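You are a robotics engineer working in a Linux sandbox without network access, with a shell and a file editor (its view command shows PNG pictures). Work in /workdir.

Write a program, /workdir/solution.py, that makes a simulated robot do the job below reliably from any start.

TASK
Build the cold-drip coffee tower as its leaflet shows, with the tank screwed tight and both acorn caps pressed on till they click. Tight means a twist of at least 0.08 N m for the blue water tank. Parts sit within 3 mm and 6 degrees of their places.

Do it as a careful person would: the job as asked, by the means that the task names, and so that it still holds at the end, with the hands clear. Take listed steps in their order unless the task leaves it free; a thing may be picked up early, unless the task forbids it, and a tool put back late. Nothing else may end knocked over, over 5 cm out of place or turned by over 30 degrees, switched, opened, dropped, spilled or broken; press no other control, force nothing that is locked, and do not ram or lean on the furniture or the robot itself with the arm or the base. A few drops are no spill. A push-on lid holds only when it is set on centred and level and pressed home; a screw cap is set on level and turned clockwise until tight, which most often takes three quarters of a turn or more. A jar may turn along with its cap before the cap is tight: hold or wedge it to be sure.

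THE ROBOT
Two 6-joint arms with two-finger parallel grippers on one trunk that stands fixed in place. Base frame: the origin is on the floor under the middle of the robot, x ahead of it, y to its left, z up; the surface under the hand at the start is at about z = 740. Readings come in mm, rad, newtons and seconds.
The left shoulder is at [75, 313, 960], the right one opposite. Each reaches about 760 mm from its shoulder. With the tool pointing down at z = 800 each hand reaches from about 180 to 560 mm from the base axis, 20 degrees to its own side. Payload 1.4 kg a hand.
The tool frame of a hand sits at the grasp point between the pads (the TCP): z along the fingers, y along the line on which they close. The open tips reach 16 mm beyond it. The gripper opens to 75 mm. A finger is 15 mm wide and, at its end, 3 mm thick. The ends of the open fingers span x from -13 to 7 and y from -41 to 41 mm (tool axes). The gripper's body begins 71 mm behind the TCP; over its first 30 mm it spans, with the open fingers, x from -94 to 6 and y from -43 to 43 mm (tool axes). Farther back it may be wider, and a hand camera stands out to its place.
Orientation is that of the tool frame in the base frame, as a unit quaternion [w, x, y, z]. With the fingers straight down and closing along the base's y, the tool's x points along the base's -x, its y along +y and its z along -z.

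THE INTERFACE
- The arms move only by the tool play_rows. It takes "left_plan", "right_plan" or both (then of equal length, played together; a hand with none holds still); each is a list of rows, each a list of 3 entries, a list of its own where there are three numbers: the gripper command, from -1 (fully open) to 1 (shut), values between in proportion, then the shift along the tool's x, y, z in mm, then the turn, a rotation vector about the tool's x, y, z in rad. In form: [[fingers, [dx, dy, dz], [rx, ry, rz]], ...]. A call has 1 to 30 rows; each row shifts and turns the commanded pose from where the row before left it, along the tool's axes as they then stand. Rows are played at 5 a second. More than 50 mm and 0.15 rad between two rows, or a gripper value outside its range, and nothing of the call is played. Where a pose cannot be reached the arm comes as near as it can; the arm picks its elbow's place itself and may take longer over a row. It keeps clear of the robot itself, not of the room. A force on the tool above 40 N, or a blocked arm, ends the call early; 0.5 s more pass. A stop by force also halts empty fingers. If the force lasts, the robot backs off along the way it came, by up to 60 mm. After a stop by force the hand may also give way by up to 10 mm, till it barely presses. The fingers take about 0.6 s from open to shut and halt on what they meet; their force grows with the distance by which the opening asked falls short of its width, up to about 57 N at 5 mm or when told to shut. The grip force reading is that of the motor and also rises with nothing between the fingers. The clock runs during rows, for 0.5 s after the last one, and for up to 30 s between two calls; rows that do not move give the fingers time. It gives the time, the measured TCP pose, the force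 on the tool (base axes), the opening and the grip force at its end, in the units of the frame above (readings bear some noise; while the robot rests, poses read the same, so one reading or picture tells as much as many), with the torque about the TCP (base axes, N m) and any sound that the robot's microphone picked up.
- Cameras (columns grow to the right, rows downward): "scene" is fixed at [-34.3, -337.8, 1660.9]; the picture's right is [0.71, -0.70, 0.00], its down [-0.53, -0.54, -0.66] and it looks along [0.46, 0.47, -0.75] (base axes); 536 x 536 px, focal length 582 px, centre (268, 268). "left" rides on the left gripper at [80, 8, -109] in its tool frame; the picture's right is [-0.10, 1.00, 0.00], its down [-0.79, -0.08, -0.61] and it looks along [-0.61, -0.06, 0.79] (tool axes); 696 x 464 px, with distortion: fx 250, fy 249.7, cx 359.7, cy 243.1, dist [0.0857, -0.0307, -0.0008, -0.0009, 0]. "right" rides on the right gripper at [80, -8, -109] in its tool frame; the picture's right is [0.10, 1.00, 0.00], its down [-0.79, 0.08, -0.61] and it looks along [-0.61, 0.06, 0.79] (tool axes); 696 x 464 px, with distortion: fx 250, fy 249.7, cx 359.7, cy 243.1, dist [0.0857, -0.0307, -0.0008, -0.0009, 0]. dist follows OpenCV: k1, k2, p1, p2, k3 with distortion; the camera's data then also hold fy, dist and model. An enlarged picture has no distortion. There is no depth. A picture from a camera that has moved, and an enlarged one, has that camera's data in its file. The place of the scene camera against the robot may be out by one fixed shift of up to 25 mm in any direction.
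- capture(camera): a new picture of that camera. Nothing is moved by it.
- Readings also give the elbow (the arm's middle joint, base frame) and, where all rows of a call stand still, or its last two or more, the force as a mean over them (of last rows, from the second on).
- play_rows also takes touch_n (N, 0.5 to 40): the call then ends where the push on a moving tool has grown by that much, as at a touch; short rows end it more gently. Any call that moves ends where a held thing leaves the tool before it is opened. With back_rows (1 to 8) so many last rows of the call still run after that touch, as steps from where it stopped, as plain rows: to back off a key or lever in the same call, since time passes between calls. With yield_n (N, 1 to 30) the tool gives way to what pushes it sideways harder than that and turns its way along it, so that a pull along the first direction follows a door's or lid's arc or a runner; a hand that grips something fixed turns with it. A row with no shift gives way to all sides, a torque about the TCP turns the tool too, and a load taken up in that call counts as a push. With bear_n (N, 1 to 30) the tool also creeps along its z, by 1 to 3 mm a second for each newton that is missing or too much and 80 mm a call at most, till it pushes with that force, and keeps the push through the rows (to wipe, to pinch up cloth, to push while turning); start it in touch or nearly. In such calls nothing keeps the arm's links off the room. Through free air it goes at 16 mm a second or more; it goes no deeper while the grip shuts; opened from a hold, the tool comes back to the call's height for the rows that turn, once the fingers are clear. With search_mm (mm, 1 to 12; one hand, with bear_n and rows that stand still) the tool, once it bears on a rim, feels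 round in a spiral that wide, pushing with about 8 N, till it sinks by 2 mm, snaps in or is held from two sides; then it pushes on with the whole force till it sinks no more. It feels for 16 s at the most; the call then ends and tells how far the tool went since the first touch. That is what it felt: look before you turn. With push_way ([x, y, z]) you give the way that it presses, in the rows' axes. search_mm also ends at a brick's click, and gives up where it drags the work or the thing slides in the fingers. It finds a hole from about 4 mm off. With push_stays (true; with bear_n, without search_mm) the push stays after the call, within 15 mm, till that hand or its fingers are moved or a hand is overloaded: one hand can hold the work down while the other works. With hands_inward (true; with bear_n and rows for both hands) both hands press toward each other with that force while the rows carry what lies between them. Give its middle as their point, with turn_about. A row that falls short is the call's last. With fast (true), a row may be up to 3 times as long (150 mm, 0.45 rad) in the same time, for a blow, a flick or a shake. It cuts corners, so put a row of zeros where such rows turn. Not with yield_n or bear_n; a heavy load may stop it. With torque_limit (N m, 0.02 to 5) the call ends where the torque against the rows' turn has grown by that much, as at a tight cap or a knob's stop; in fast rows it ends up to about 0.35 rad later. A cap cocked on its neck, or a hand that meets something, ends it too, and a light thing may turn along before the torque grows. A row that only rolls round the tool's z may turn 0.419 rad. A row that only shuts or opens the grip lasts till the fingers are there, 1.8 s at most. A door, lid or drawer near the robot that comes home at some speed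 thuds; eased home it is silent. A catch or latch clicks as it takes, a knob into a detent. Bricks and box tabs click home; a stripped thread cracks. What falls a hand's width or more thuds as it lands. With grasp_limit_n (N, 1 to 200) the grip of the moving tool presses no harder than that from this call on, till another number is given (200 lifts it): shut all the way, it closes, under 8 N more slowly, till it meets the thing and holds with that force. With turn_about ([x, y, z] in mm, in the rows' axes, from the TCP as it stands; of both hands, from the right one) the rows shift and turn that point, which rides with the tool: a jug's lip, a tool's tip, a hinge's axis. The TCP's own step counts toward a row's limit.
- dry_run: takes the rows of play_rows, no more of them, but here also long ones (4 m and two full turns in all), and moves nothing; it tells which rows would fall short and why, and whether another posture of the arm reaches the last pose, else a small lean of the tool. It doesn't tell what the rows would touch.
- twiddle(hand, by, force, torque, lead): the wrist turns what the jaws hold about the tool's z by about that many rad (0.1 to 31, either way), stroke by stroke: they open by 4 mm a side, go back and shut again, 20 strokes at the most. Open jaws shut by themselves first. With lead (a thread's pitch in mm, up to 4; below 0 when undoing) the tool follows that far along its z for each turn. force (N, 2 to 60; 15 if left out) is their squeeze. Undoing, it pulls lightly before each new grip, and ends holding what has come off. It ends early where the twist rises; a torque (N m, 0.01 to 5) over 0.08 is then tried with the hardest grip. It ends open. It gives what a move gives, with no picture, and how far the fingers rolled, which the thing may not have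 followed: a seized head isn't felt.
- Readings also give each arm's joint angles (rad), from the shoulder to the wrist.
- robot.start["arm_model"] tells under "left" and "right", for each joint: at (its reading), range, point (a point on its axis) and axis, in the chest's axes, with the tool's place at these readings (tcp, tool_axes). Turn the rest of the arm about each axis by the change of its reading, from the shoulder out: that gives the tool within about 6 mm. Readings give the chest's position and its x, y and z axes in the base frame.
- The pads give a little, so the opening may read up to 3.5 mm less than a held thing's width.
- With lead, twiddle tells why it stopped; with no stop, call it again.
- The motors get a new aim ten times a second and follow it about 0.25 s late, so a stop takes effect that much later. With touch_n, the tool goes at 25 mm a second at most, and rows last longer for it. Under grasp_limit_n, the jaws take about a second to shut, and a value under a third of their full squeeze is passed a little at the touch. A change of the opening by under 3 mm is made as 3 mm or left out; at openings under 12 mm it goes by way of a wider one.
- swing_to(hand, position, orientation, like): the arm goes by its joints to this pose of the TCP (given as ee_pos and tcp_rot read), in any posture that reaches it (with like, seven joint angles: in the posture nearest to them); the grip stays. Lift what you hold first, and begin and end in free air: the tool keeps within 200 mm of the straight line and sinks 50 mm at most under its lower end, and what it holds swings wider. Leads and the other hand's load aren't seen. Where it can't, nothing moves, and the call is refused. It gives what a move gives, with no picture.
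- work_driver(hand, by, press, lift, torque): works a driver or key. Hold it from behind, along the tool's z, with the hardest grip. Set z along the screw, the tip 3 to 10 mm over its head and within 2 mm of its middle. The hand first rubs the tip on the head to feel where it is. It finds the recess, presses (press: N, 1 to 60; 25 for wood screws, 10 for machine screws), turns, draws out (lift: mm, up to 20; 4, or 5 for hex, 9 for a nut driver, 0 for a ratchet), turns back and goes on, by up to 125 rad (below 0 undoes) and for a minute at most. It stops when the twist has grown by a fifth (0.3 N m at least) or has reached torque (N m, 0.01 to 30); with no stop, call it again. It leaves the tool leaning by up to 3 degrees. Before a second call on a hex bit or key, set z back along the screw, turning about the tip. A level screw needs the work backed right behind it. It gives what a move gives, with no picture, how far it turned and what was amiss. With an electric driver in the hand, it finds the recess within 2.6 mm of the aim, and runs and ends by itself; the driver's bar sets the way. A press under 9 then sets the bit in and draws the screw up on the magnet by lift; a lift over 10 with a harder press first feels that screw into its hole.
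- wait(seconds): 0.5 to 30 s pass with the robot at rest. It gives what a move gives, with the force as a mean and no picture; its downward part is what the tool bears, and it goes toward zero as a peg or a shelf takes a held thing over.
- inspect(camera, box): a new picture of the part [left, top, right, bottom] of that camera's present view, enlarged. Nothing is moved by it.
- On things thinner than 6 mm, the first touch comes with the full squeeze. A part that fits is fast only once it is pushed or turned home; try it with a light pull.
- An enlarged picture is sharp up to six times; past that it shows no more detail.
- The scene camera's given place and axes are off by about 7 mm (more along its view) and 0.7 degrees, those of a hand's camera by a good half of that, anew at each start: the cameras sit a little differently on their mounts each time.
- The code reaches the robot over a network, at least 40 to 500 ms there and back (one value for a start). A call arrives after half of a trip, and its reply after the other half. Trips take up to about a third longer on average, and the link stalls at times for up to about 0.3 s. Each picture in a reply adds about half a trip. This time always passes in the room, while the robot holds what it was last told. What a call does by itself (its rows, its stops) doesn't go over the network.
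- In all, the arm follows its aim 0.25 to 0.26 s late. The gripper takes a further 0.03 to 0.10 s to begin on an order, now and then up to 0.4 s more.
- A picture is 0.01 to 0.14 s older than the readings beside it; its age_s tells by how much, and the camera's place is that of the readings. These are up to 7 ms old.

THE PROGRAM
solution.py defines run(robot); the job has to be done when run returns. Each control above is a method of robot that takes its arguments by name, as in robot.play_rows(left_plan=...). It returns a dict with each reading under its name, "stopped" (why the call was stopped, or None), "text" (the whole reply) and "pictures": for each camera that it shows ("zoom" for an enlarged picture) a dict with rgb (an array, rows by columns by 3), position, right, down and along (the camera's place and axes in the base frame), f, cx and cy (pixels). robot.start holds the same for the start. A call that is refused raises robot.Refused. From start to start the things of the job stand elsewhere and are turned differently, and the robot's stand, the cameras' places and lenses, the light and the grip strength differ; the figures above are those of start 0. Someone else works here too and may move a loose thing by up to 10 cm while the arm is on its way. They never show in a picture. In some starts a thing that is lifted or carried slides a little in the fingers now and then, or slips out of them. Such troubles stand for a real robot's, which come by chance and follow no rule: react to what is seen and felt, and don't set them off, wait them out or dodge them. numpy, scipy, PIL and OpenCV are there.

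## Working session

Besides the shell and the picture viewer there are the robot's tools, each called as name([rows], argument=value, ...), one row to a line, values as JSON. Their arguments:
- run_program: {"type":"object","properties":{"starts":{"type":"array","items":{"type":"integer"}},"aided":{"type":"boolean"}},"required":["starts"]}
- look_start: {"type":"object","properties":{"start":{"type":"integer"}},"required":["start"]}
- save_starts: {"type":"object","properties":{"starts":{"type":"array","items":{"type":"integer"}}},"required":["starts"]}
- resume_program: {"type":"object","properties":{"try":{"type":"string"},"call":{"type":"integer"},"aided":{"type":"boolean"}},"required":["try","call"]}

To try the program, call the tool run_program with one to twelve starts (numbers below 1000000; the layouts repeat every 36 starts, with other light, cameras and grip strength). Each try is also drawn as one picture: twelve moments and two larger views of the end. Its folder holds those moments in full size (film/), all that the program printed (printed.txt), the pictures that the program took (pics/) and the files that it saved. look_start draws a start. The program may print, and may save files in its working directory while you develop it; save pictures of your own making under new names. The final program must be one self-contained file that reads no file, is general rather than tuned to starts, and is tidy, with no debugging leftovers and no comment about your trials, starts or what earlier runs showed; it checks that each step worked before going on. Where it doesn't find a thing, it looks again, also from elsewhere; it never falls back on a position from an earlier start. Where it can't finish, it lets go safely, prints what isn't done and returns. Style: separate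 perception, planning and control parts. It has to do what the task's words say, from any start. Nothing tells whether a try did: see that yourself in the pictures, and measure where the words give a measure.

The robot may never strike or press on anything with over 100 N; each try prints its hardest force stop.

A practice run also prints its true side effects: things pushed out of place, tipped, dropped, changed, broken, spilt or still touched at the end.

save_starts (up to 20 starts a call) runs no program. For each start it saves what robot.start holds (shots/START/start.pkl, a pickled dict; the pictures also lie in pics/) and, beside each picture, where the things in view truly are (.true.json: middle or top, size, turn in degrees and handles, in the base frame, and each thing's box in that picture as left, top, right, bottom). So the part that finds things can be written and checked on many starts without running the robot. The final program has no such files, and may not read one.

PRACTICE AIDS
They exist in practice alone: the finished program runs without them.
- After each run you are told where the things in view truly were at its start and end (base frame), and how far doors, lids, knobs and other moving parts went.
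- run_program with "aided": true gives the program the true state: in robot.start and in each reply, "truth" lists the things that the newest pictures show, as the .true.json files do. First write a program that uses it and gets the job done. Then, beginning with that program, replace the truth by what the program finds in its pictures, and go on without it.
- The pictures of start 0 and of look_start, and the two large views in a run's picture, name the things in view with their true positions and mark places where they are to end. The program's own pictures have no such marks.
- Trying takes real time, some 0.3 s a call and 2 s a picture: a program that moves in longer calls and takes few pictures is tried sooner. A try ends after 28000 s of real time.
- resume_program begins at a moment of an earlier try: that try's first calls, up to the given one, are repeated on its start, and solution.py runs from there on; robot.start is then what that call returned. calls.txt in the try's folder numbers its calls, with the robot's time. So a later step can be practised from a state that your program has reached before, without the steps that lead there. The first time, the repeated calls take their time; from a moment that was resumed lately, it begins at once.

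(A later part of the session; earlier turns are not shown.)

```bash
cd /workdir; echo; grep -l "heard: pop" runs/*/out.txt | head -30; sed -n '425,448p' runs/105_start196/out.txt | cut -c1-260
```

```text
runs/023_start0/out.txt
runs/023_start13/out.txt
runs/023_start18/out.txt
runs/023_start3/out.txt
runs/023_start4/out.txt
runs/023_start6/out.txt
runs/023_start7/out.txt
runs/048_start53/out.txt
runs/051_start13/out.txt
runs/053_start46/out.txt
runs/053_start55/out.txt
runs/054_start52/out.txt
runs/061_start54/out.txt
runs/062_start54/out.txt
runs/067_start54/out.txt
runs/073_start54/out.txt
runs/077_start54/out.txt
runs/079_start54/out.txt
runs/081_start54/out.txt
runs/090_start54/out.txt
runs/097_start55/out.txt
runs/098_start90/out.txt
runs/105_start196/out.txt
   twists c1213 height 0.64 head 47..-47 w-0.3 11 w-0.2 4 w-0.2 3 w-0.3 7 w0.0 11 w-0.1 13 w-0.2 14 w-0.5 17 w-0.5 27 w-0.6 34 w-0.5 33 False 
    off -0.2,-1.1,-0.0 -0.1,-1.4,-1.2 -0.8,-1.9,-2.4 -1.2,-2.2,-3.3 -2.4,-2.0,-4.8 -3.0,-1.7,-5.9 -3.5,-1.7,-7.0 -4.3,-1.1,-8.1 -3.9,0.8,-7.8 -3.6,0.6,-8.3 -3.7,0.7,-8.2 -2.8,3.0,-7.3 -3.0,1.4,-7.3 -2.7,0.4,-7.3 1.7,0.4,-1.0 2.3,0.7,-1.8 1.8,1.3,-2.3
   trace 6 [-0.1 -0.8 -2. ] rot [ 0.1  0.2 -0.1]
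   trace 20 [ 0.2 -1.1 -1.8] rot [-0.5 -0.1 -0.1]
   lower 2 True 0.3,-1.8,1.2 0.6,-1.7,1.3 -0.4,-0.8,-1.4 rot [-0.1  0.3 -0. ]
  look 182 c1219 t1576 cpu3.2 valve sup 0.68 moved [-1.4  3.3 -3.4  0.2  0.7  2.7] tower 0 0 0 0 0 43 0 43 78 82 50 87 71 79 off seat [-1.3  4.7 22.1] tilt 1.0 yaw 2.7 hand 1.6 1.4
   lower 8 True -1.3,4.7,5.1 -1.0,4.4,4.8 2.4,2.7,5.0 2.6,2.3,4.8 4.1,2.4,5.1 2.5,2.4,4.8 2.4,1.8,4.9 -1.6,-0.6,1.9 -4.1,-0.3,-0.6 rot [0.2 1.5 0.2]
  look 183 c1229 t1585 cpu2.9 valve sup 0.68 moved [-0.8 -0.  -1.   0.1  0.3 -0.4] tower 0 0 0 0 0 41 0 0 76 81 42 91 77 84 off seat [-0.7  0.1 15.3] tilt 1.9 yaw -0.2 hand 1.7 1.8
   lower 6 True -0.7,0.1,14.6 -0.7,-0.4,8.7 -0.5,-1.2,7.1 -0.7,-0.8,4.4 -0.3,-1.4,4.1 -0.5,-0.8,0.9 1.5,-1.5,-0.6 rot [0.2 1.3 0.4]
  look 184 c1237 t1593 cpu3.4 valve sup 0.72 moved [ 0.  -0.5  0.1 -0.2  0.1 -1.9] tower 0 0 0 0 0 0 0 54 77 84 54 87 70 85 off seat [-0.7  0.   0.4] tilt 1.3 yaw -1.8 hand 1.9 1.7
  look 185 c1246 t1607 cpu0.8 square- sup 0.63 moved [-1.1 -1.3  0.3  0.  -0.3 -0. ] hand 2.4 1.2
  look 186 c1249 t1609 cpu0.7 square- sup 0.63 moved [ 0.7 -0.1  0.2  0.  -0.1 -0.1] hand 1.6 1.5
  look 187 c1252 t1612 cpu0.6 square- sup 0.62 moved [0.7 0.7 0.1 0.1 0.1 0. ] hand 1.2 1.5
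  look 188 c1255 t1614 cpu0.7 square- sup 0.65 moved [-0.1  0.4  0.1 -0.   0.  -0.2] hand 1.7 1.4
  look 189 c1258 t1616 cpu0.7 square- sup 0.62 moved [ 0.   0.3  0.1  0.  -0.3 -0.4] hand 1.2 1.3
   TEXT 1259 None ['heard: pop']
  look 190 c1261 t1618 cpu0.4 square- sup 0.75 moved [ 2.3  1.2 -0.7 -0.1 -0.3 -7.5] hand 4.4 1.0
   TEXT 1262 None ['heard: snap']
   twists c1263 height 0.35 head 46..6 w0.0 22 w0.1 24 w0.1 24 w0.2 28 w0.6 21 w8.1 True snap pop 
    off -2.3,-1.8,-0.0 -1.3,-0.2,-1.9 -1.8,-0.6,-3.0 -2.4,-1.1,-4.2 -2.5,-0.7,-5.1 -3.9,-0.7,-6.5 -4.1,-0.7,-7.7 -4.1,1.3,-8.9 -4.5,-0.0,-8.3 -3.9,-0.5,-8.2 -2.7,0.8,-8.7 -3.2,0.9,-8.5 2.8,0.8,-1.0
   shut left 55.7 tilt 52 head -6 hand moved [-0.  -0.1 -0.1 -0.  -0.   0. ]
   trace 6 [ 3.9  1.5 10.9] rot [-0.4 -1.8  0.2]
  look 191 c1270 t1630 cpu8.9 tank sup 0.60 moved [ 0.3  0.  -4.4  0.   0.1 -0.3] tower 0 0 0 0 0 0 0 0 60 78 0 88 76 79 67 off seat [-0.  0.  0.] tilt 0.1 hand 1.3 1.3
CHECKPOINT 16 call 1270 t 1629.6 cpu 473 rss 236 15:44
```

```bash
cd /workdir && cat src/10_geometry.py src/20_shapes.py src/30_kit.py
```

```text
"""Builds the cold-drip coffee tower with two soft arms and their hand cameras.

The file runs from the ground up: geometry, shapes, perception, planning, control, the job.
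Lengths are in mm, angles in rad, forces in N; poses are 4 x 4 matrices in the base frame.
"""
import copy
import functools
import itertools
from typing import NamedTuple

import cv2
import numpy as np
from scipy.linalg import block_diag
from scipy.sparse import coo_matrix
from scipy.sparse.csgraph import connected_components
from scipy.spatial import ConvexHull
from scipy.spatial.transform import Rotation

# ======================================================================================
# Geometry and kinematics
# ======================================================================================

DEG = np.pi / 180
UP = np.array([0.0, 0.0, 1.0])
LEVEL = np.array([1.0, 1.0, 0.0])
TABLE_Z = 740.0
HANDS = ("left", "right")
SIDE = {"left": 1, "right": -1}
OTHER = {"left": "right", "right": "left"}
SHOULDER = {hand: np.array([60.0, 300.0 * side, 960.0]) for hand, side in SIDE.items()}
SHOULDER_OUT, UPPER_ARM, FOREARM, FOREARM_RISE, WRIST_LINK = 20.0, 264.0, 245.0, 60.0, 74.05
FOREARM_SPAN, STRAIGHT_ELBOW = np.hypot(FOREARM, FOREARM_RISE), np.arctan2(FOREARM_RISE, FOREARM)
WRIST_TO_TCP = np.array([44.0, 0.0, 166.3])
TOOL_AXES = np.array([[0.0, 0.0, 1.0], [0.0, 1.0, 0.0], [-1.0, 0.0, 0.0]])
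JOINT_LOW = np.array([-2.583, -1.535, 0.035, -1.535, 0.035, -2.059])
JOINT_HIGH = np.array([3.019, 2.059, 3.054, 1.535, 3.106, 2.059])
FULL_OPENING = 75.0


def rot(vector):
    return cv2.Rodrigues(np.asarray(vector, float))[0]


def rotvec(matrix):
    return Rotation.from_matrix(matrix[:3, :3]).as_rotvec()


def pose(position=(0, 0, 0), turn=(0, 0, 0)):
    """A pose from a position and a rotation vector or matrix."""
    result = np.eye(4)
    result[:3, :3] = turn if np.ndim(turn) == 2 else rot(turn)
    result[:3, 3] = position
    return result


def inverse(frame):
    return pose(-frame[:3, 3] @ frame[:3, :3], frame[:3, :3].T)


def apply(frame, points):
    return np.asarray(points) @ frame[:3, :3].T + frame[:3, 3]


def shifted(frame, shift):
    return pose(frame[:3, 3] + shift, frame[:3, :3])


def turned(frame, turn, centre):
    """The frame turned by a rotation vector about a point, both in base axes."""
    return pose(centre, turn) @ shifted(frame, -np.asarray(centre))


def blend(first, last, share):
    step = inverse(first) @ last
    return first @ pose(step[:3, 3] * share, rotvec(step) * share)


def norm(vectors):
    return np.sqrt(np.sum(np.square(vectors), axis=-1))


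def unit(vectors):
    return vectors / (norm(vectors)[..., None] + 1e-12)


def wrapped(angle, period=2 * np.pi):
    return (angle + period / 2) % period - period / 2


def yaw_of(frame):
    return np.arctan2(frame[1, 0], frame[0, 0])


def heading_of(tool):
    return np.arctan2(tool[1, 2], tool[0, 2])


def tilt_of(frame):
    return np.arccos(np.clip(frame[2, 2], -1, 1))


def with_tilt(frame, tilt):
    """The frame brought to a tilt from upright by the shortest turn."""
    return turned(frame, unit(np.cross(frame[:3, 2], UP)) * (tilt_of(frame) - tilt), frame[:3, 3])


def adjoint(frame):
    """Maps a small shift and turn in the frame's own axes to a twist about the base origin."""
    result = np.zeros((6, 6))
    result[:3, :3] = result[3:, 3:] = frame[:3, :3]
    result[:3, 3:] = np.cross(frame[:3, 3], frame[:3, :3].T).T
    return result


def tool_pose(position, tilt, heading, roll=0.0):
    """The tool leaning by tilt from straight down toward heading; at no roll the jaws are level."""
    return pose(position, rot(heading * UP) @ rot([0, np.pi - tilt, 0]) @ rot(roll * UP))


def bearing(hand, point):
    return np.arctan2(point[1] - SHOULDER[hand][1], point[0] - SHOULDER[hand][0])


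def chain(hand, joints):
    """The tool's pose, and a point and the axis of each of the six joints."""
    side = SIDE[hand]
    plane = rot(-side * joints[0] * UP)
    upper, fore, wrist = (plane @ rot([0, pitch, 0]) for pitch in np.cumsum(joints[1:4]) - np.pi / 2)
    links = [SHOULDER[hand], plane[:, 0] * SHOULDER_OUT, upper[:, 0] * UPPER_ARM,
             fore @ [FOREARM, 0, FOREARM_RISE], wrist[:, 0] * WRIST_LINK, np.zeros(3)]
    points = np.cumsum(links, axis=0)
    tool = wrist @ rot(side * (joints[4] - np.pi / 2) * UP) @ rot([-side * joints[5], 0, 0]) @ TOOL_AXES
    axes = np.array([-side * UP, plane[:, 1], plane[:, 1], plane[:, 1], side * wrist[:, 2], -side * tool[:, 2]])
    return pose(points[5] + tool @ WRIST_TO_TCP, tool), points, axes


def forward(hand, joints):
    return chain(hand, joints)[0]


def solve_joints(hand, tools):
    """Joint angles for one tool pose or a stack of them, and how far (rad) they stay from any limit."""
    side = SIDE[hand]
    axes = tools[..., :3, :3]
    x, y, z = np.moveaxis(tools[..., :3, 3] - axes @ WRIST_TO_TCP - SHOULDER[hand], -1, 0)
    yaw = np.arctan2(y, x)
    axes = axes @ TOOL_AXES.T
    cos, sin = np.cos(yaw)[..., None], np.sin(yaw)[..., None]
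    ahead = cos * axes[..., 0, :] + sin * axes[..., 1, :]
    across = cos * axes[..., 1, :] - sin * axes[..., 0, :]
    pitch = np.arctan2(-axes[..., 2, 0], ahead[..., 0]) + np.pi / 2
    out = np.hypot(x, y) - SHOULDER_OUT - WRIST_LINK * np.sin(pitch)
    high = z - WRIST_LINK * np.cos(pitch)
    stretch = (out ** 2 + high ** 2 - UPPER_ARM ** 2 - FOREARM_SPAN ** 2) / (2 * UPPER_ARM * FOREARM_SPAN)
    bend = np.arccos(np.clip(stretch, -1, 1))
    shoulder = np.arctan2(out, high) - np.arctan2(np.sin(bend), UPPER_ARM / FOREARM_SPAN + np.cos(bend))
    elbow = bend + STRAIGHT_ELBOW
    joints = np.stack([-side * yaw, shoulder, elbow, pitch - shoulder - elbow,
                       np.pi / 2 + side * np.arcsin(np.clip(across[..., 0], -1, 1)),
                       side * np.arctan2(across[..., 2], across[..., 1])], axis=-1)
    room = np.minimum(joints - JOINT_LOW, JOINT_HIGH - joints).min(axis=-1)
    return joints, np.minimum(room, np.where(stretch < 1, bend / 4, 1 - stretch))


def travel(step):
    """About how far (mm) a change of the joint angles moves the hand's fastest point."""
    return norm(step * np.array([500, 450, 350, 250, 220, 200]))


# ======================================================================================
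# Shapes: each gives a signed distance and the edges that a camera sees on it
# ======================================================================================

def circle(radius, height, step, centre=(0, 0), start=0.0, sweep=2 * np.pi):
    """Rows of point and tangent along a level arc."""
    count = max(int(radius * sweep / step), int(2 * sweep))
    angle = start + (np.arange(count) + 0.5) * sweep / count
    cos, sin, zero = np.cos(angle), np.sin(angle), np.zeros(count)
    return np.c_[centre[0] + radius * cos, centre[1] + radius * sin, zero + height, -sin, cos, zero]


def segment(first, last, step):
    """Rows of point and tangent along a straight line."""
    span = np.subtract(last, first)
    count = max(int(norm(span) / step), 1)
    share = (np.arange(count)[:, None] + 0.5) / count
    return np.c_[first + share * span, np.tile(unit(span), (count, 1))]


def box_distance(*excesses):
    excess = np.stack(excesses, axis=-1)
    return norm(np.maximum(excess, 0)) + np.minimum(excess.max(axis=-1), 0)


class Lathe:
    """A solid of revolution about z; the profile lists (radius, height) counter-clockwise.

    The rims are those corners of the profile that stand out when it is seen from above.
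    """
    CELL = 0.25

    def __init__(self, profile, rims=(), clear=False):
        self.profile, self.rims, self.clear = np.array(profile, float), rims, clear
        self.radius, self.height = self.profile.max(axis=0)
        self.low = np.array([-self.radius, -self.radius, 0])
        self.high = np.array([self.radius, self.radius, self.height])
        spans = np.roll(self.profile, -1, axis=0) - self.profile
        self.normals = unit(np.c_[spans[:, 1], -spans[:, 0]])
        stations = [corner + share * span for corner, span in zip(self.profile, spans)
                    for share in np.arange(0, 1, 10 / norm(span))]
        self.skin = np.vstack([circle(radius, height, 10)[:, :3] for radius, height in stations if radius > 0])
        grid = np.stack(np.meshgrid(np.arange(0, self.radius + 1, self.CELL),
                                    np.arange(0, self.height + 1, self.CELL), indexing="ij"), axis=-1) + 1e-6
        self.table = np.full(grid.shape[:2], np.inf)
        inside = np.zeros(grid.shape[:2], bool)
        for corner, span in zip(self.profile, spans):
            offset = grid - corner
            if corner[0] > 0 or span[0] > 0:
                share = np.clip(offset @ span / (span @ span), 0, 1)
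                self.table = np.minimum(self.table, norm(offset - share[..., None] * span))
            if span[1]:
                share = offset[..., 1] / span[1]
                inside ^= (share > 0) & (share < 1) & (offset[..., 0] < share * span[0])
        self.table[inside] *= -1

    def distance(self, points):
        radius, height = np.hypot(points[..., 0], points[..., 1]), points[..., 2]
        near_radius, near_height = np.minimum(radius, self.radius), np.clip(height, 0, self.height)
        inner = self.table[np.rint(near_radius / self.CELL).astype(int), np.rint(near_height / self.CELL).astype(int)]
        outer = np.hypot(radius - near_radius, height - near_height)
        return np.where(outer > 0, np.hypot(outer, inner), inner)

    def top_edges(self, step):
        return np.vstack([circle(*self.profile[index], step) for index in self.rims])

    def edges(self, eye, step):
        eye_radius, eye_angle = np.hypot(eye[0], eye[1]) + 1e-9, np.arctan2(eye[1], eye[0])
        rows = []
        for index, (radius, height) in enumerate(self.profile):
            before, after = self.normals[index - 1], self.normals[index]
            end = self.profile[(index + 1) % len(self.profile)]
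            if radius > 0:
                ring = circle(radius, height, step)
                sight = np.c_[ring[:, :2] @ eye[:2] / radius - radius, eye[2] - ring[:, 2]]
                faces = (sight @ before > 0).astype(int) + (sight @ after > 0)
                crease = before @ after < (0.8 if max(before[1], after[1]) > 0.99 else 0.6)
                rows.append(ring[(faces == 1) | ((faces == 2) & crease)])
            if after[0] > 0.05:
                cos = (radius - after[1] * (eye[2] - height) / after[0]) / eye_radius
                for angle in eye_angle + np.arccos(cos) * np.array([-1, 1]) if abs(cos) < 1 else ():
                    out = np.array([np.cos(angle), np.sin(angle), 0])
                    rows.append(segment(radius * out + height * UP, end[0] * out + end[1] * UP, step))
        return np.vstack(rows)


class Plate:
    """A board with rounded corners; holes lie along x as (x, half width, depth, is square)."""
    clear = False

    def __init__(self, length, width, height, corner, holes=()):
        self.height, self.corner, self.holes = height, corner, holes
        self.high = np.array([length / 2, width / 2, height])
        self.low = self.high * [-1, -1, 0]
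        self.radius = norm(self.high[:2])
        self.skin = np.vstack([self.rim(0.0, 10), self.rim(height, 10)])[:, :3]

    def distance(self, points):
        x, y, z = np.moveaxis(points, -1, 0)
        inner = self.high[:2] - self.corner
        rim = box_distance(np.abs(x) - inner[0], np.abs(y) - inner[1]) - self.corner
        result = box_distance(rim, np.abs(z - self.height / 2) - self.height / 2)
        for centre, half, depth, square in self.holes:
            wall = half - (np.maximum(np.abs(x - centre), np.abs(y)) if square else np.hypot(x - centre, y))
            result = np.maximum(result, wall if depth >= self.height else np.minimum(wall, z - self.height + depth))
        return result

    def rim(self, height, step):
        rows = []
        centres = (self.high[:2] - self.corner) * np.array([[1, 1], [-1, 1], [-1, -1], [1, -1]])
        for quarter, centre in enumerate(centres):
            angle = quarter * np.pi / 2
            out = self.corner * np.array([np.cos(angle), np.sin(angle)])
            rows.append(circle(self.corner, height, step, centre, angle, np.pi / 2))
            rows.append(segment([*(centres[quarter - 1] + out), height], [*(centre + out), height], step))
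        return np.vstack(rows)

    def top_edges(self, step):
        rows = [self.rim(self.height, 1.5 * step)]
        for centre, half, _, square in self.holes:
            if square:
                corners = [[centre + x * half, y * half, self.height] for x, y in ((1, 1), (-1, 1), (-1, -1), (1, -1))]
                rows += [segment(corners[k - 1], corners[k], step) for k in range(4)]
            else:
                rows.append(circle(half, self.height, step, (centre, 0)))
        return np.vstack(rows)

    def edges(self, eye, step):
        foot = self.rim(0.0, 3 * step)
        facing = np.sum(np.cross(foot[:, 3:], UP) * (eye - foot[:, :3]), axis=1) > 0
        return np.vstack([self.top_edges(step), foot[facing]])


class Convex:
    """The convex hull of some corners, with points strewn over its skin."""
    clear = False

    def __init__(self, corners, step=9.0):
        corners = np.array(corners, float)
        hull = ConvexHull(corners)
        self.low, self.high = corners.min(axis=0), corners.max(axis=0)
        self.planes = np.unique(hull.equations.round(6), axis=0)
        shares = np.array([(a, b, 24 - a - b) for a in range(25) for b in range(25 - a)]) / 24
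        points = np.vstack([corners, *(shares @ corners[hull.simplices])])
        self.skin = points[np.unique(np.rint(points / step), axis=0, return_index=True)[1]]
        self.skin = np.unique(np.vstack([corners, self.skin]), axis=0)

    def distance(self, points):
        return (points @ self.planes[:, :3].T + self.planes[:, 3]).max(axis=-1)


def cuboid(xs, ys, zs, step=12.0):
    return Convex(list(itertools.product(xs, ys, zs)), step)


class Padded:
    """A shape grown by a margin."""

    def __init__(self, shape, margin):
        self.shape, self.margin, self.low, self.high = shape, margin, shape.low - margin, shape.high + margin

    def distance(self, points):
        return self.shape.distance(points) - self.margin


class Wire:
    """Bare lines, each given by its corners."""

    def __init__(self, lines):
        self.lines = lines

    def edges(self, _eye, step):
        return np.vstack([segment(first, last, step) for line in self.lines for first, last in zip(line, line[1:])])


class Keyed(Lathe):
    """A solid of revolution with a square shank of some half width between two heights."""

    def __init__(self, profile, rims, half, low, high):
        super().__init__(profile, rims)
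        self.shank = cuboid((-half, half), (-half, half), (low, high))
        corners = [(half, half), (-half, half), (-half, -half), (half, -half)]
        self.wire = Wire([[(*corners[k - 1], low), (*corners[k], low), (*corners[k], high)] for k in range(4)])

    def distance(self, points):
        return np.minimum(super().distance(points), self.shank.distance(points))

    def edges(self, eye, step):
        return np.vstack([super().edges(eye, step), self.wire.edges(eye, step)])


def resting(shape, tilt, floor=0.0):
    """The pose in which a shape rests at a tilt on a floor of some height, with its middle over the origin."""
    frame = pose(turn=(0, tilt, 0)) @ pose(-shape.height / 2 * UP)
    return shifted(frame, (floor - apply(frame, shape.skin)[:, 2].min()) * UP)


def turn_period(shape, tilt):
    """The turn about the upright that brings a tilted shape onto itself; 0 if any does."""
    return np.pi if isinstance(shape, Plate) else 2 * np.pi * (np.sin(tilt) > 0.1)


def hidden(points, eye, solids):
    """Which points are screened from the eye by any of the (shape, pose) solids."""
    result = np.zeros(len(points), bool)
    for shape, frame in solids:
        local = inverse(frame)
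        start = apply(local, points)
        ray = apply(local, eye) - start
        length = norm(ray)
        ray = ray / length[:, None] + 1e-9
        bounds = np.sort([(shape.low - start) / ray, (shape.high - start) / ray], axis=0)
        at, leave = np.maximum(bounds[0].max(axis=1), 0.8), np.minimum(bounds[1].min(axis=1), length)
        live = np.nonzero((at < leave) & ~result)[0]
        while len(live):
            gap = shape.distance(start[live] + at[live, None] * ray[live])
            result[live[gap < -0.2]] = True
            at[live] += np.maximum(gap, 1.2)
            live = live[(gap >= -0.2) & (at[live] < leave[live])]
    return result


# ======================================================================================
# The kit and the hands
# ======================================================================================

POST_X = 64.0
PLAY = 0.6
VALVE_PLAY = 4 * DEG  # how far the valve's square turns either way in its hole
VALVE_LIFT = 32.0  # a lift that takes the square well clear of the hole
PITCH = 1.5  # of the tank's thread
JAW_GAP = 7.0
DOME_CENTRE = 11.3
DOME = [(8.45 * np.cos(angle), DOME_CENTRE + 8.45 * np.sin(angle)) for angle in np.arange(0, 90, 15) * DEG]
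SHAPES = {
    "base": Plate(179, 99.5, 26, 7.7, [(-POST_X, 6.4, 16, False), (POST_X, 6.4, 16, False), (0, 28.3, 16, False)]),
    "round-hole shelf": Plate(159.5, 57.5, 10, 4.5,
                              [(-POST_X, 5.6, 10, False), (POST_X, 5.6, 10, False), (0, 24.5, 10, False)]),
    "square-hole shelf": Plate(159.5, 47.5, 10, 4.5,
                               [(-POST_X, 5.6, 10, False), (POST_X, 5.6, 10, False), (0, 9.5, 10, True)]),
    "rack": Plate(230, 52, 22, 4.4),
    "block": Plate(160, 55, 40, 4),
    "cork pad": Lathe([(0, 0), (25.9, 0), (27.4, 1.5), (27.4, 7.8), (26.2, 9), (0, 9)], [3]),
    "carafe": Lathe([(0, 0), (24.8, 0), (27.25, 2.6), (27.25, 42), (21, 54), (21, 60), (18.2, 60), (18.2, 54),
                     (24.45, 41.3), (24.45, 4), (0, 4)], [5, 6], clear=True),
    "funnel": Lathe([(4.9, 0), (16, 0), (17.4, 1.4), (17.4, 8), (23, 8), (23, 20), (4.9, 8)], [5, 6]),
    "two-pin post": Lathe([(0, 0), (3.8, 0), (5, 1.2), (5, 14), (9, 14), (9, 98), (5, 98), (5, 120.8), (3.8, 122),
                           (0, 122)], [5, 7]),
    "collar": Lathe([(21.45, 0), (22.7, 0), (23.9, 1.2), (23.9, 7), (28, 7), (28, 15), (22.55, 15), (21.45, 11.5)],
                    [5, 6]),
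    "cup": Lathe([(0, 0), (18.8, 0), (20.8, 2), (20.8, 24), (26, 24), (26, 60), (23.1, 60), (23.1, 27), (18, 27),
                  (18, 4), (0, 4)], [5, 6], clear=True),
    "filter": Lathe([(0, 0), (16.3, 0), (17.3, 1), (17.3, 3), (2.5, 3), (2.5, 36), (6, 36), (6, 49), (5, 50), (0, 50)],
                    [3, 7]),
    "dish": Lathe([(5.9, 0), (21.3, 0), (22.5, 1.3), (22.5, 6), (26, 6), (26, 15), (23.35, 15), (22.2, 8.8), (5.9, 7)],
                  [5, 6, 8]),
    "socket post": Lathe([(0, 0), (9, 0), (9, 86), (5, 86), (5, 103.8), (3.8, 105), (0, 105)], [2, 4]),
    "acorn cap": Lathe([(0, 0), (8.45, 0), *DOME, (0, 19.75)], [2]),
    "valve": Keyed([(0, 0), (1.5, 0), (3.5, 9), (3.5, 31), (14, 31), (14, 46), (9.5, 46), (9.5, 33), (0, 33)],
                   [5, 6], 8.9, 11, 31),
    "tank": Lathe([(0, 0), (8, 0), (8, 11.5), (26.55, 11.5), (28.05, 14.5), (28.05, 60.7), (25.2, 60.7), (25.2, 14.5),
                   (0, 14.5)], [5, 6], clear=True),
    "lid": Lathe([(0, 0), (23.1, 0), (24.6, 1.5), (24.6, 6), (28, 6), (28, 10), (27, 11), (7, 11), (7, 22.5),
                  (5.5, 24), (0, 24)], [5, 8]),
}

RACKED = [("two-pin post", 90, 8), ("two-pin post", 30, 8), ("socket post", -30, 6), ("socket post", -90, 6)]
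TRAY = [cuboid((-58, 58), (-80, 80), (0, 4)), cuboid((-47, -37), (-80, 80), (0, 12)), cuboid((37, 47), (-80, 80), (0, 12))]
CORK_STAND = Lathe([(0, 0), (25, 0), (25, 12), (0, 12)])


class Part(NamedTuple):
    host: str  # the part of the tower that takes it
    seat: float  # the height of its foot over its host's foot
    width: float  # what it measures between the jaws
    tips: tuple  # heights over its foot at which the fingertips may end, the best first
    squeeze: float
    period: float = 0.0  # the turn that brings it onto itself; 0 if it is round
    rim: float = -np.inf  # the height over its seated foot at which the fingertips would meet the tower
    lead: float = 0.0  # how far it goes into its host before the fit gets close
    proud: float = 0.0  # how far it may stand above its seat till it is pressed or screwed home
    gap: float = JAW_GAP  # how far each open jaw stands off it
    swing: float = 0.0  # how far the hand has to turn it either way in its seat
    leans: tuple = (0, 0)  # for each height of the tips, by how many degrees the hand leans across it
    hover: float = 22.0  # how far over its host it is brought before it is measured

    @property
    def depth(self):
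        """How far above its seat it is clear of its host."""
        return SHAPES[self.host].height - self.seat

    @property
    def entry(self):
        """How far above its seat it has to be centred."""
        return self.depth - self.lead


PARTS = {
    "cork pad": Part("base", 10, 54.8, (4.5,), 20, rim=16),
    "carafe": Part("base", 19, 54.5, (24,), 20),
    "funnel": Part("carafe", 52, 46, (10,), 20),
    "two-pin post": Part("base", 12, 18, (68, 76), 30),
    "round-hole shelf": Part("two-pin post", 98, 57.5, (-2, -5, -5, 2), 35, np.pi, leans=(0, 7, 13, 0)),
    "collar": Part("round-hole shelf", 3, 56, (9.5,), 25, rim=7),
    "cup": Part("collar", -9, 52, (40,), 20),
    "filter": Part("cup", 4, 12, (39,), 20, lead=33, gap=4),
    "dish": Part("cup", 54, 52, (8,), 20, rim=6),
    "socket post": Part("two-pin post", 108, 18, (56, 64), 30),
    "square-hole shelf": Part("socket post", 86, 47.5, (-2, -5, -5, 2, -6), 35, np.pi, leans=(0, 7, 13, 0, 15), hover=15),
    "acorn cap": Part("socket post", 96, 16.9, (4,), 55, rim=0, proud=1.5),
    "valve": Part("square-hole shelf", -21, 28, (34,), 30, np.pi / 2, rim=31, lead=9),
    "tank": Part("valve", 37.5, 56.1, (30,), 35, proud=4.5, swing=(np.pi / 2 + VALVE_PLAY) / 2),
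    "lid": Part("tank", 54.7, 14, (13.5,), 25),
}
# The tilts in degrees at which parts come to rest when they have fallen over.
FALLEN = {"carafe": (90, 180), "funnel": (180, 90), "two-pin post": (90,), "collar": (180, 90), "cup": (90, 76.7, 180),
          "filter": (103.8,), "dish": (180,), "socket post": (90,), "acorn cap": (90,), "valve": (75.7, 90),
          "tank": (31.8, 90, 180)}
# Parts that tip onto their foot from some tilt, and how high they have to be let go for the hand's camera to clear the table.
TIPPING = {"funnel": (78 * DEG, 25), "collar": (78 * DEG, 25), "dish": (78 * DEG, 25), "filter": (22 * DEG, 4)}
POSTS = ("two-pin post", "socket post")
PAIRED = (*POSTS, "acorn cap")
BURIED = ("cork pad", "filter")
# The leaflet's steps: each part, and the end of the tower that it goes to (0 for the middle).
BASE, TOP, VALVE, TANK = ("base", 0), ("square-hole shelf", 0), ("valve", 0), ("tank", 0)
STEPS = [(name, end) for name in PARTS for end in ((1, -1) if name in PAIRED else (0,))]


def resting_tilts(name):
    return np.array([0, *FALLEN.get(name, ())]) * DEG


def nearest_rest(name, tilt):
    return min(resting_tilts(name), key=lambda rest: abs(rest - tilt))


# A finger in tool axes, with y counted outward from its pad.
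FINGER_END = [(7, 0, 16), (7, 3, 16), (-5, 0, 16), (-5, 3, 16), (-19, 0, 0), (-19, 5, 0),
              (7, 0, -11), (7, 7, -11), (-27, 0, -11), (-27, 7, -11)]
FINGER_ROOT = [(7, 0, -11), (7, 7, -11), (-27, 0, -11), (-27, 7, -11), (7, 23.5, -50), (-90, 23.5, -53), (-90, 4, -53),
               (7, 4.5, -66), (7, 23.5, -66), (-93, 4.5, -66), (-93, 23.5, -66)]
FINGERS = {side: [Convex(np.multiply(FINGER_END, [1, side, 1]), 5), Convex(np.multiply(FINGER_ROOT, [1, side, 1]), 11)]
           for side in (-1, 1)}
PALM = [cuboid((-94, 7), (-45, 45), (-92, -62)), cuboid((-76, -12), (-32, 32), (-200, -92), 20),
        cuboid((-12, 80), (-12, 12), (-135, -117))]
LINKS = [cuboid((-45, 310), (-45, 45), (-45, 45), 45), cuboid((-35, 285), (-35, 35), (-35, 70), 30),
         cuboid((-35, 105), (-36, 36), (-40, 40), 25)]
PINCH = np.array([2.0, 0.0, 14.0])
CAMERA_CASE = cuboid((-21, 21), (-17, 17), (-28, -0.5))
# The edges that the left camera sees on its own open gripper; the right one is its mirror image.
GRIPPER_EDGES = [[(7, 40.7, 13.3), (7, 44.7, -9.6)], [(7, -40.6, 13.3), (7, -44.6, -9.6)],
                 [(7, 46.8, -15.3), (7, 60.1, -47.3)], [(7, -46.7, -15.3), (7, -60.1, -47.3)],
                 [(7, 8, -62.4), (7, 25, -62.4)], [(7, 34, -67.3), (7, 57, -67.3)], [(7, -44, -61), (7, -59, -61)]]
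```

```bash
cd /workdir && cat src/40_perception.py src/41_fit.py
```

```text
# ======================================================================================
# Perception: bodies with uncertain poses, fitted to the edges in the hand cameras' pictures
# ======================================================================================

class Body:
    """Something that rests on a parent, off its resting pose by deviation (in units of its spread)."""

    def __init__(self, name="", shape=None):
        self.name, self.shape = name, shape
        self.parent, self.rest, self.spread, self.deviation = None, np.eye(4), np.zeros((6, 6)), np.zeros(6)

    def settle(self, frame, spread, parent=None, axes=None):
        """Rests it at a pose; the spread (3 in mm, 3 in degrees) holds in its own axes, or in those given."""
        self.parent, self.deviation = parent, np.zeros(6)
        self.rest = inverse(parent.pose) @ frame if parent else frame
        self.spread = np.diag(np.multiply(spread, [1, 1, 1, DEG, DEG, DEG]))
        if axes is not None:
            self.spread = adjoint(inverse(frame) @ axes) @ self.spread

    def lay(self, frame, doubt):
        """Rests it on a level surface as near to a pose as it can rest, with a doubt (mm, degrees) as to where."""
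        frame = with_tilt(frame, nearest_rest(self.name, tilt_of(frame)))
        spread = (doubt, doubt, 0.5, 0, 0, doubt * bool(turn_period(self.shape, tilt_of(frame))))
        self.settle(frame, spread, axes=pose(apply(frame, self.shape.height / 2 * UP)))

    @property
    def pose(self):
        step = self.spread @ self.deviation
        local = self.rest @ pose(step[:3], step[3:])
        return self.parent.pose @ local if self.parent else local

    @property
    def position(self):
        return self.pose[:3, 3]

    @property
    def fallen(self):
        return tilt_of(self.pose) > 20 * DEG

    def twists(self):
        """The twist about the base origin that each unit of deviation gives."""
        return adjoint(self.pose) @ self.spread

    def lineage(self):
        return [self] + (self.parent.lineage() if self.parent else [])


class Hand(Body):
    """Where a tool truly is: on its stand, by the joint readings plus their offsets, sag under weight and play."""
    PLAY = np.array([0.12, 0.08, 0.08, 0.13, 0.13, 0.13]) * DEG
    WEIGHT_CENTRE = (-35.0, 0.0, -100.0)
    MOST_ELBOW_ERROR = 9.6 * DEG

    def __init__(self, name, start):
        super().__init__(name)
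        self.spread = np.diag(self.PLAY)
        self.stand, self.offsets, self.sag, self.lens = np.zeros(6), np.zeros(6), np.zeros(6), 1.0
        self.read(start)
        picture = start["pictures"][name]
        axes = Rotation.from_matrix(np.c_[picture["right"], picture["down"], picture["along"]]).as_matrix()
        self.mount = inverse(forward(name, self.joints)) @ pose(picture["position"], axes)

    def read(self, reply):
        turn = Rotation.from_quat(np.roll(reply[f"{self.name}_tcp_rot"], -1)).as_matrix()
        self.joints = solve_joints(self.name, pose(reply[f"{self.name}_ee_pos"], turn))[0]
        self.opening, self.squeeze = reply[f"{self.name}_width"], reply[f"{self.name}_grip_force"]

    def levers(self, joints):
        """The lever (m) of the gripper's weight about each joint."""
        tool, points, axes = chain(self.name, joints)
        return np.cross(apply(tool, self.WEIGHT_CENTRE) - points, axes)[:, 2] / 1000

    def error(self, joints):
        """True joint angles less read ones."""
        return self.offsets + self.sag * self.levers(joints) + self.spread @ self.deviation

    @property
    def true_joints(self):
        return self.joints + self.error(self.joints)

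    def lengthwise(self, joints):
        """How far each shift and turn of the stand moves the shoulder along a nearly straight arm."""
        pitch, yaw = joints[1] + (joints[2] - STRAIGHT_ELBOW) / 2, -SIDE[self.name] * joints[0]
        x, y, z = np.sin(pitch) * np.cos(yaw), np.sin(pitch) * np.sin(yaw), np.cos(pitch)
        return np.array([x, y, z, *(SHOULDER[self.name] @ [[0, -z, y], [z, 0, -x], [-y, x, 0]])])

    def share(self, joints, way=1):
        """How much of the stand's shift and turn holds at read joints (way 1) or true ones (-1); less as the arm stretches."""
        shift = way * self.lengthwise(joints) @ self.stand
        bends = np.maximum(joints[2] - STRAIGHT_ELBOW - np.array([0, np.sign(shift) * self.MOST_ELBOW_ERROR]), 0)
        most = (UPPER_ARM + FOREARM_SPAN) * np.ptp(np.cos(bends / 2))
        return most / abs(shift) if abs(shift) > most else 1.0

    def footing(self, joints, way=1):
        return pose(*(self.share(joints, way) * self.stand).reshape(2, 3))

    def stand_twists(self):
        """How the tool moves with each shift and turn of its stand."""
        share, lengthwise = self.share(self.joints), self.lengthwise(self.joints)
        return share * (np.eye(6) - np.outer(self.stand, lengthwise) / (lengthwise @ self.stand)) if share < 1 else np.eye(6)

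    @property
    def pose(self):
        return self.footing(self.joints) @ forward(self.name, self.true_joints)

    def joint_twists(self):
        _, points, axes = chain(self.name, self.true_joints)
        return adjoint(self.footing(self.joints)) @ np.vstack([np.cross(points, axes).T, axes.T])

    def twists(self):
        return self.joint_twists() @ self.spread

    def jacobian(self, point):
        """How a point that rides with the tool moves with the joints."""
        twists = self.joint_twists()
        return twists[:3] + np.cross(twists[3:].T, apply(self.pose, point)).T

    def pieces(self, opening):
        """The gripper's solids in tool axes."""
        fingers = [(piece, pose((0, side * opening / 2, 0))) for side in FINGERS for piece in FINGERS[side]]
        return fingers + [(piece, np.eye(4)) for piece in PALM] + [(CAMERA_CASE, self.mount)]

    def solids(self):
        """The solids of the gripper and of the arm's links."""
        tool, points, axes = chain(self.name, self.true_joints)
        ways = unit(np.diff(points[1:5], axis=0))
        links = [pose(point, np.c_[way, axes[1], np.cross(way, axes[1])]) for point, way in zip(points[1:], ways)]
        pieces = [(shape, tool @ frame) for shape, frame in self.pieces(self.opening)]
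        footing = self.footing(self.joints)
        return [(shape, footing @ frame) for shape, frame in [*pieces, *zip(LINKS, links)]]

    def joints_for(self, tool):
        """The readings at which the tool truly has a pose, and the room that they leave to the arm's limits."""
        true_joints, true_room = solve_joints(self.name, tool)
        joints, room = solve_joints(self.name, inverse(self.footing(true_joints, -1)) @ tool)
        joints = joints - self.error(joints - self.error(joints))
        return joints, min(room, true_room, *(joints - JOINT_LOW), *(JOINT_HIGH - joints))

    def toward(self, first, last):
        """The farthest pose on the way from one pose to another that the arm reaches."""
        tools = (blend(first, last, share) for share in (1, 0.85, 0.7, 0.55, 0.4))
        return next((tool for tool in tools if self.joints_for(tool)[1] > 0.035), first)

    def at(self, joints, opening=None):
        """A copy of this hand in another posture."""
        other = copy.copy(self)
        other.joints, other.opening = joints, self.opening if opening is None else opening
        return other


class View:
    """An undistorted picture from the camera on a hand."""

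    def __init__(self, picture, hand):
        self.image, self.hand, self.nominal_focal = np.ascontiguousarray(picture["rgb"]), hand, picture["f"]
        self.centre = np.array([picture["cx"], picture["cy"]]) - 0.5
        self.size = np.array(self.image.shape[1::-1])

    @property
    def focal(self):
        return self.nominal_focal * self.hand.lens

    @property
    def camera(self):
        return self.hand.pose @ self.hand.mount

    def rays(self, pixels):
        return np.c_[(pixels - self.centre) / self.focal, np.ones(len(pixels))]

    def free_of_gripper(self):
        """A mask of the pixels that the hand's own gripper doesn't cover."""
        mask = np.ones(self.image.shape[:2], np.uint8)
        for shape, frame in self.hand.pieces(self.hand.opening):
            local = apply(inverse(self.hand.mount) @ frame, shape.skin)
            local = local[local[:, 2] > 10]
            if len(local):
                outline = cv2.convexHull((local[:, :2] / local[:, 2:] * self.focal + self.centre).astype(np.int32))
                cv2.fillConvexPoly(mask, outline, 0)
        return cv2.erode(mask, np.ones((9, 9), np.uint8))


def edge_field(image, floor):
    """For each pixel the doubled angle of its gradient, as a vector that nears length 1 above the floor."""
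    smooth = cv2.GaussianBlur(image.astype(np.float32), (0, 0), 0.7)
    dx, dy = (cv2.Sobel(smooth, -1, x, 1 - x, scale=1 / 8) for x in (1, 0))
    xx, yy, xy = (cv2.transform(product, np.ones((1, 3))) for product in (dx * dx, dy * dy, dx * dy))
    power = xx + yy
    power += cv2.GaussianBlur(power, (0, 0), 2.5) + np.float32(floor ** 2)
    return cv2.merge([(xx - yy) / power, 2 * xy / power])


def doubled(normals):
    return np.c_[normals[:, 0] ** 2 - normals[:, 1] ** 2, 2 * normals[:, 0] * normals[:, 1]].astype(np.float32)


class Outline:
    """Points on those edges of a body that a view should show."""
    MOST_POINTS = 200
    FAINTEST = 1.5

    def __init__(self, view, body, solids):
        self.view, self.body = view, body
        frame, camera = body.pose, view.camera
        eye = apply(inverse(frame), camera[:3, 3])
        rows = body.shape.edges(eye, max(1.2, 3 * norm(eye) / view.focal))
        local = apply(inverse(camera) @ frame, rows[:, :3])
        pixels = local[:, :2] / np.maximum(local[:, 2:], 1e-3) * view.focal + view.centre
        rows = rows[np.all((pixels > 5) & (pixels < view.size - 6), axis=1)]
        rows = rows[~hidden(apply(frame, rows[:, :3]), camera[:3, 3], solids)]
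        self.rows = rows[np.linspace(0, len(rows) - 1, min(len(rows), self.MOST_POINTS)).astype(int)]
        self.tolerance = np.hypot(0.6, 0.2 * view.focal / np.median(norm(local)))

    def project(self, free=()):
        """Pixels and normals of the points, and how the pixels move with the deviations of the free bodies."""
        frame, camera = self.body.pose, inverse(self.view.camera)
        points = apply(frame, self.rows[:, :3])
        local = apply(camera, points)
        slopes = local[:, :2] / local[:, 2:]
        by_shift = (camera[:2, :3] - slopes[..., None] * camera[2, :3]) * self.view.focal / local[:, 2:, None]
        tangents = unit(np.einsum("nij,nj->ni", by_shift, self.rows[:, 3:] @ frame[:3, :3].T))
        twists = np.zeros((6, len(free), 6))
        for index, body in enumerate(free):
            sign = (body in self.body.lineage()) - (body is self.view.hand)
            if sign:
                twists[:, index] = sign * body.twists()
        moves = np.concatenate([by_shift, np.cross(points[:, None], by_shift)], axis=2) @ twists.reshape(6, -1)
        return slopes * self.view.focal + self.view.centre, tangents[:, ::-1] * [-1, 1], moves

    def offsets(self, pixels, normals, reach):
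        """How far (px) along each normal the likeliest edge lies in the picture; infinite where none does."""
        along = np.arange(-int(reach) - 4, int(reach) + 5)
        spots = (pixels[:, None, None] + along[:, None] * normals[:, None, None]
                 + np.arange(-2, 3)[:, None, None] * (normals[:, ::-1] * [1, -1])[:, None, None])
        strips = cv2.remap(self.view.image, spots.reshape(len(pixels), -1, 2).astype(np.float32), None, cv2.INTER_LINEAR,
                           borderMode=cv2.BORDER_REPLICATE).reshape(len(pixels), 5, -1, 3).astype(np.float32)
        strips = (strips[:, :, :-2] + 2 * strips[:, :, 1:-1] + strips[:, :, 2:]) / 4
        profile = strips.mean(axis=1)
        slope = norm(profile[:, 2:] - profile[:, :-2]) / 2
        askew = norm(strips[:, 4] + strips[:, 3] - strips[:, 1] - strips[:, 0])[:, 2:-2] / 6
        before, peak, after, along = slope[:, :-2], slope[:, 1:-1], slope[:, 2:], along[3:-3]
        is_edge = (peak > before) & (peak >= after) & (peak > self.FAINTEST) & (peak > 1.7 * askew)
        merit = is_edge * peak ** 0.7 * np.exp(-1.5 * (along / reach) ** 2)
        exact = along + (before - after) / 2 / np.minimum(before - 2 * peak + after, -1e-6)
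        return np.take_along_axis(np.where(is_edge, exact, np.inf), merit.argmax(axis=1)[:, None], axis=1)[:, 0]

    def matches(self):
        """For each point, whether the picture has an edge there."""
        return np.abs(self.offsets(*self.project()[:2], 3 * self.tolerance)) < 1.2 * self.tolerance


class Fit:
    """Moves the free bodies, within their spreads, till the outlines lie on the pictures' edges."""
    FEWEST_POINTS = 8
    SURE = 0.55

    def __init__(self, free):
        self.free, self.outlines = free, []
        self.information = np.eye(6 * len(free))

    def nudge(self, step):
        for body, part in zip(self.free, step.reshape(-1, 6)):
            body.deviation = body.deviation + part

    def state(self):
        return self.outlines, [(body.spread, body.deviation) for body in self.free]

    def restore(self, state):
        self.outlines = state[0]
        for body, (spread, deviation) in zip(self.free, state[1]):
            body.spread, body.deviation = spread, deviation

    def add(self, views, bodies, solids, search=False):
        outlines = [Outline(view, body, solids) for view in views for body in bodies]
        outlines = [outline for outline in outlines if len(outline.rows) >= self.FEWEST_POINTS]
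        self.outlines = self.outlines + outlines
        if outlines and search:
            self.search(outlines)
            self.refine((4, 3, 2))

    def search(self, outlines):
        """Tries a grid over the four ways in which some outlines are least sure, and takes the best."""
        views = list(dict.fromkeys(outline.view for outline in outlines))
        field = np.hstack([edge_field(view.image, 2 * Outline.FAINTEST) for view in views])
        pixels, normals, moves = map(np.concatenate, zip(*(outline.project(self.free) for outline in outlines)))
        pixels[:, 0] += np.concatenate([[views.index(outline.view) * outline.view.size[0]] * len(outline.rows)
                                        for outline in outlines])
        few = slice(None, None, 1 + len(pixels) // 220)
        pixels, normals, moves = pixels[few], doubled(normals[few]), moves[few]
        root = np.linalg.cholesky(np.linalg.inv(self.information))
        _, sizes, ways = np.linalg.svd((moves @ root).reshape(2 * len(pixels), -1), full_matrices=False)
        sizes, ways = sizes[:4] / np.sqrt(len(pixels)) + 1e-6, ways[:4] @ root.T
        pitch = next(pitch for pitch in 2.5 * 1.2 ** np.arange(60) if np.prod(2 * (3 * sizes // pitch) + 1) < 5000)
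        centres, spans = np.zeros((1, 4)), 3 * sizes
        while pitch > 1.2:
            steps = [np.arange(-(span // pitch), span // pitch + 1) * pitch for span in spans]
            tries = (centres[:, None] + np.stack(np.meshgrid(*steps), axis=-1).reshape(-1, 4) / sizes).reshape(-1, 4)
            spots = pixels + (tries @ (moves @ ways.T).reshape(-1, 4).T).reshape(len(tries), -1, 2)
            found = cv2.remap(cv2.GaussianBlur(field, (0, 0), 0.45 * pitch), spots.astype(np.float32), None, cv2.INTER_LINEAR)
            merit = found.reshape(len(tries), -1) @ normals.ravel() * np.exp(-norm(tries) ** 2 / 40)
            centres, spans, pitch = tries[np.argsort(-merit)[:60]], np.minimum(spans, pitch / 2), pitch / 2
        self.nudge(centres[0] @ ways)

    def search_wider(self, body, views, screens):
        """Seeks a poorly fitted body, with all that rests on it, over a wider range; keeps a clearly better fit."""
        group = list(dict.fromkeys(outline.body for outline in self.outlines if body in outline.body.lineage()))
        support = self.support(*group)
        if support < self.SURE and self.count(*group) >= 4 * self.FEWEST_POINTS:
            before = self.state()
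            self.outlines = [outline for outline in self.outlines if outline.body not in group]
            body.spread = 4 * body.spread
            for member in [body, *group]:
                member.deviation = np.zeros(6)
            self.refine((2,))
            others, information = self.outlines, self.information
            for narrowing in (1, 4):
                self.outlines, self.information = others, narrowing * information
                self.add(views, group, screens(), search=True)
            self.redraw(views, group, screens())
            if self.support(*group) < max(support + 0.1, 0.8 * self.SURE):
                self.restore(before)

    def seek(self, views, groups, screens):
        """Fits groups of bodies, each sought as one; the first group places the cameras, one after the other."""
        bodies = sum(groups, [])
        self.information = np.eye(len(self.information))
        for view in views:
            self.add([view], groups[0], screens(), search=True)
        for group in groups[1:]:
            self.add(views, group, screens(), search=True)
        self.redraw(views, bodies, screens())
        for body in bodies:
            self.search_wider(body, views, screens)

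    def redraw(self, views, bodies, solids):
        """Works out anew which edges the bodies show where they now are, and fits again."""
        self.outlines = [outline for outline in self.outlines if outline.body not in bodies]
        self.add(views, bodies, solids)
        self.refine((4, 3, 2, 2))

    def refine(self, reaches):
        for reach in reaches:
            self.information = np.eye(len(self.information))
            pull = -np.concatenate([body.deviation for body in self.free])
            for outline in self.outlines:
                pixels, normals, moves = outline.project(self.free)
                misses = outline.offsets(pixels, normals, reach * outline.tolerance) / outline.tolerance
                found = np.isfinite(misses)
                rows, misses = np.einsum("ni,nij->nj", normals, moves)[found] / outline.tolerance, misses[found]
                weights = min(1.0, 40 / len(pixels)) / (1 + (2.5 * misses / reach) ** 2)
                self.information += rows.T @ (rows * weights[:, None])
                pull += rows.T @ (misses * weights)
            self.nudge(np.linalg.solve(self.information, pull))

    def count(self, *bodies):
        return sum(len(outline.rows) for outline in self.outlines if outline.body in bodies)

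    def support(self, *bodies, view=None):
        """The share of the bodies' edge points that the pictures, or one of them, bear out; few points count for less."""
        matches = [outline.matches() for outline in self.outlines if outline.body in bodies and view in (None, outline.view)]
        return sum(map(np.sum, matches)) / (sum(map(len, matches)) + self.FEWEST_POINTS)
```

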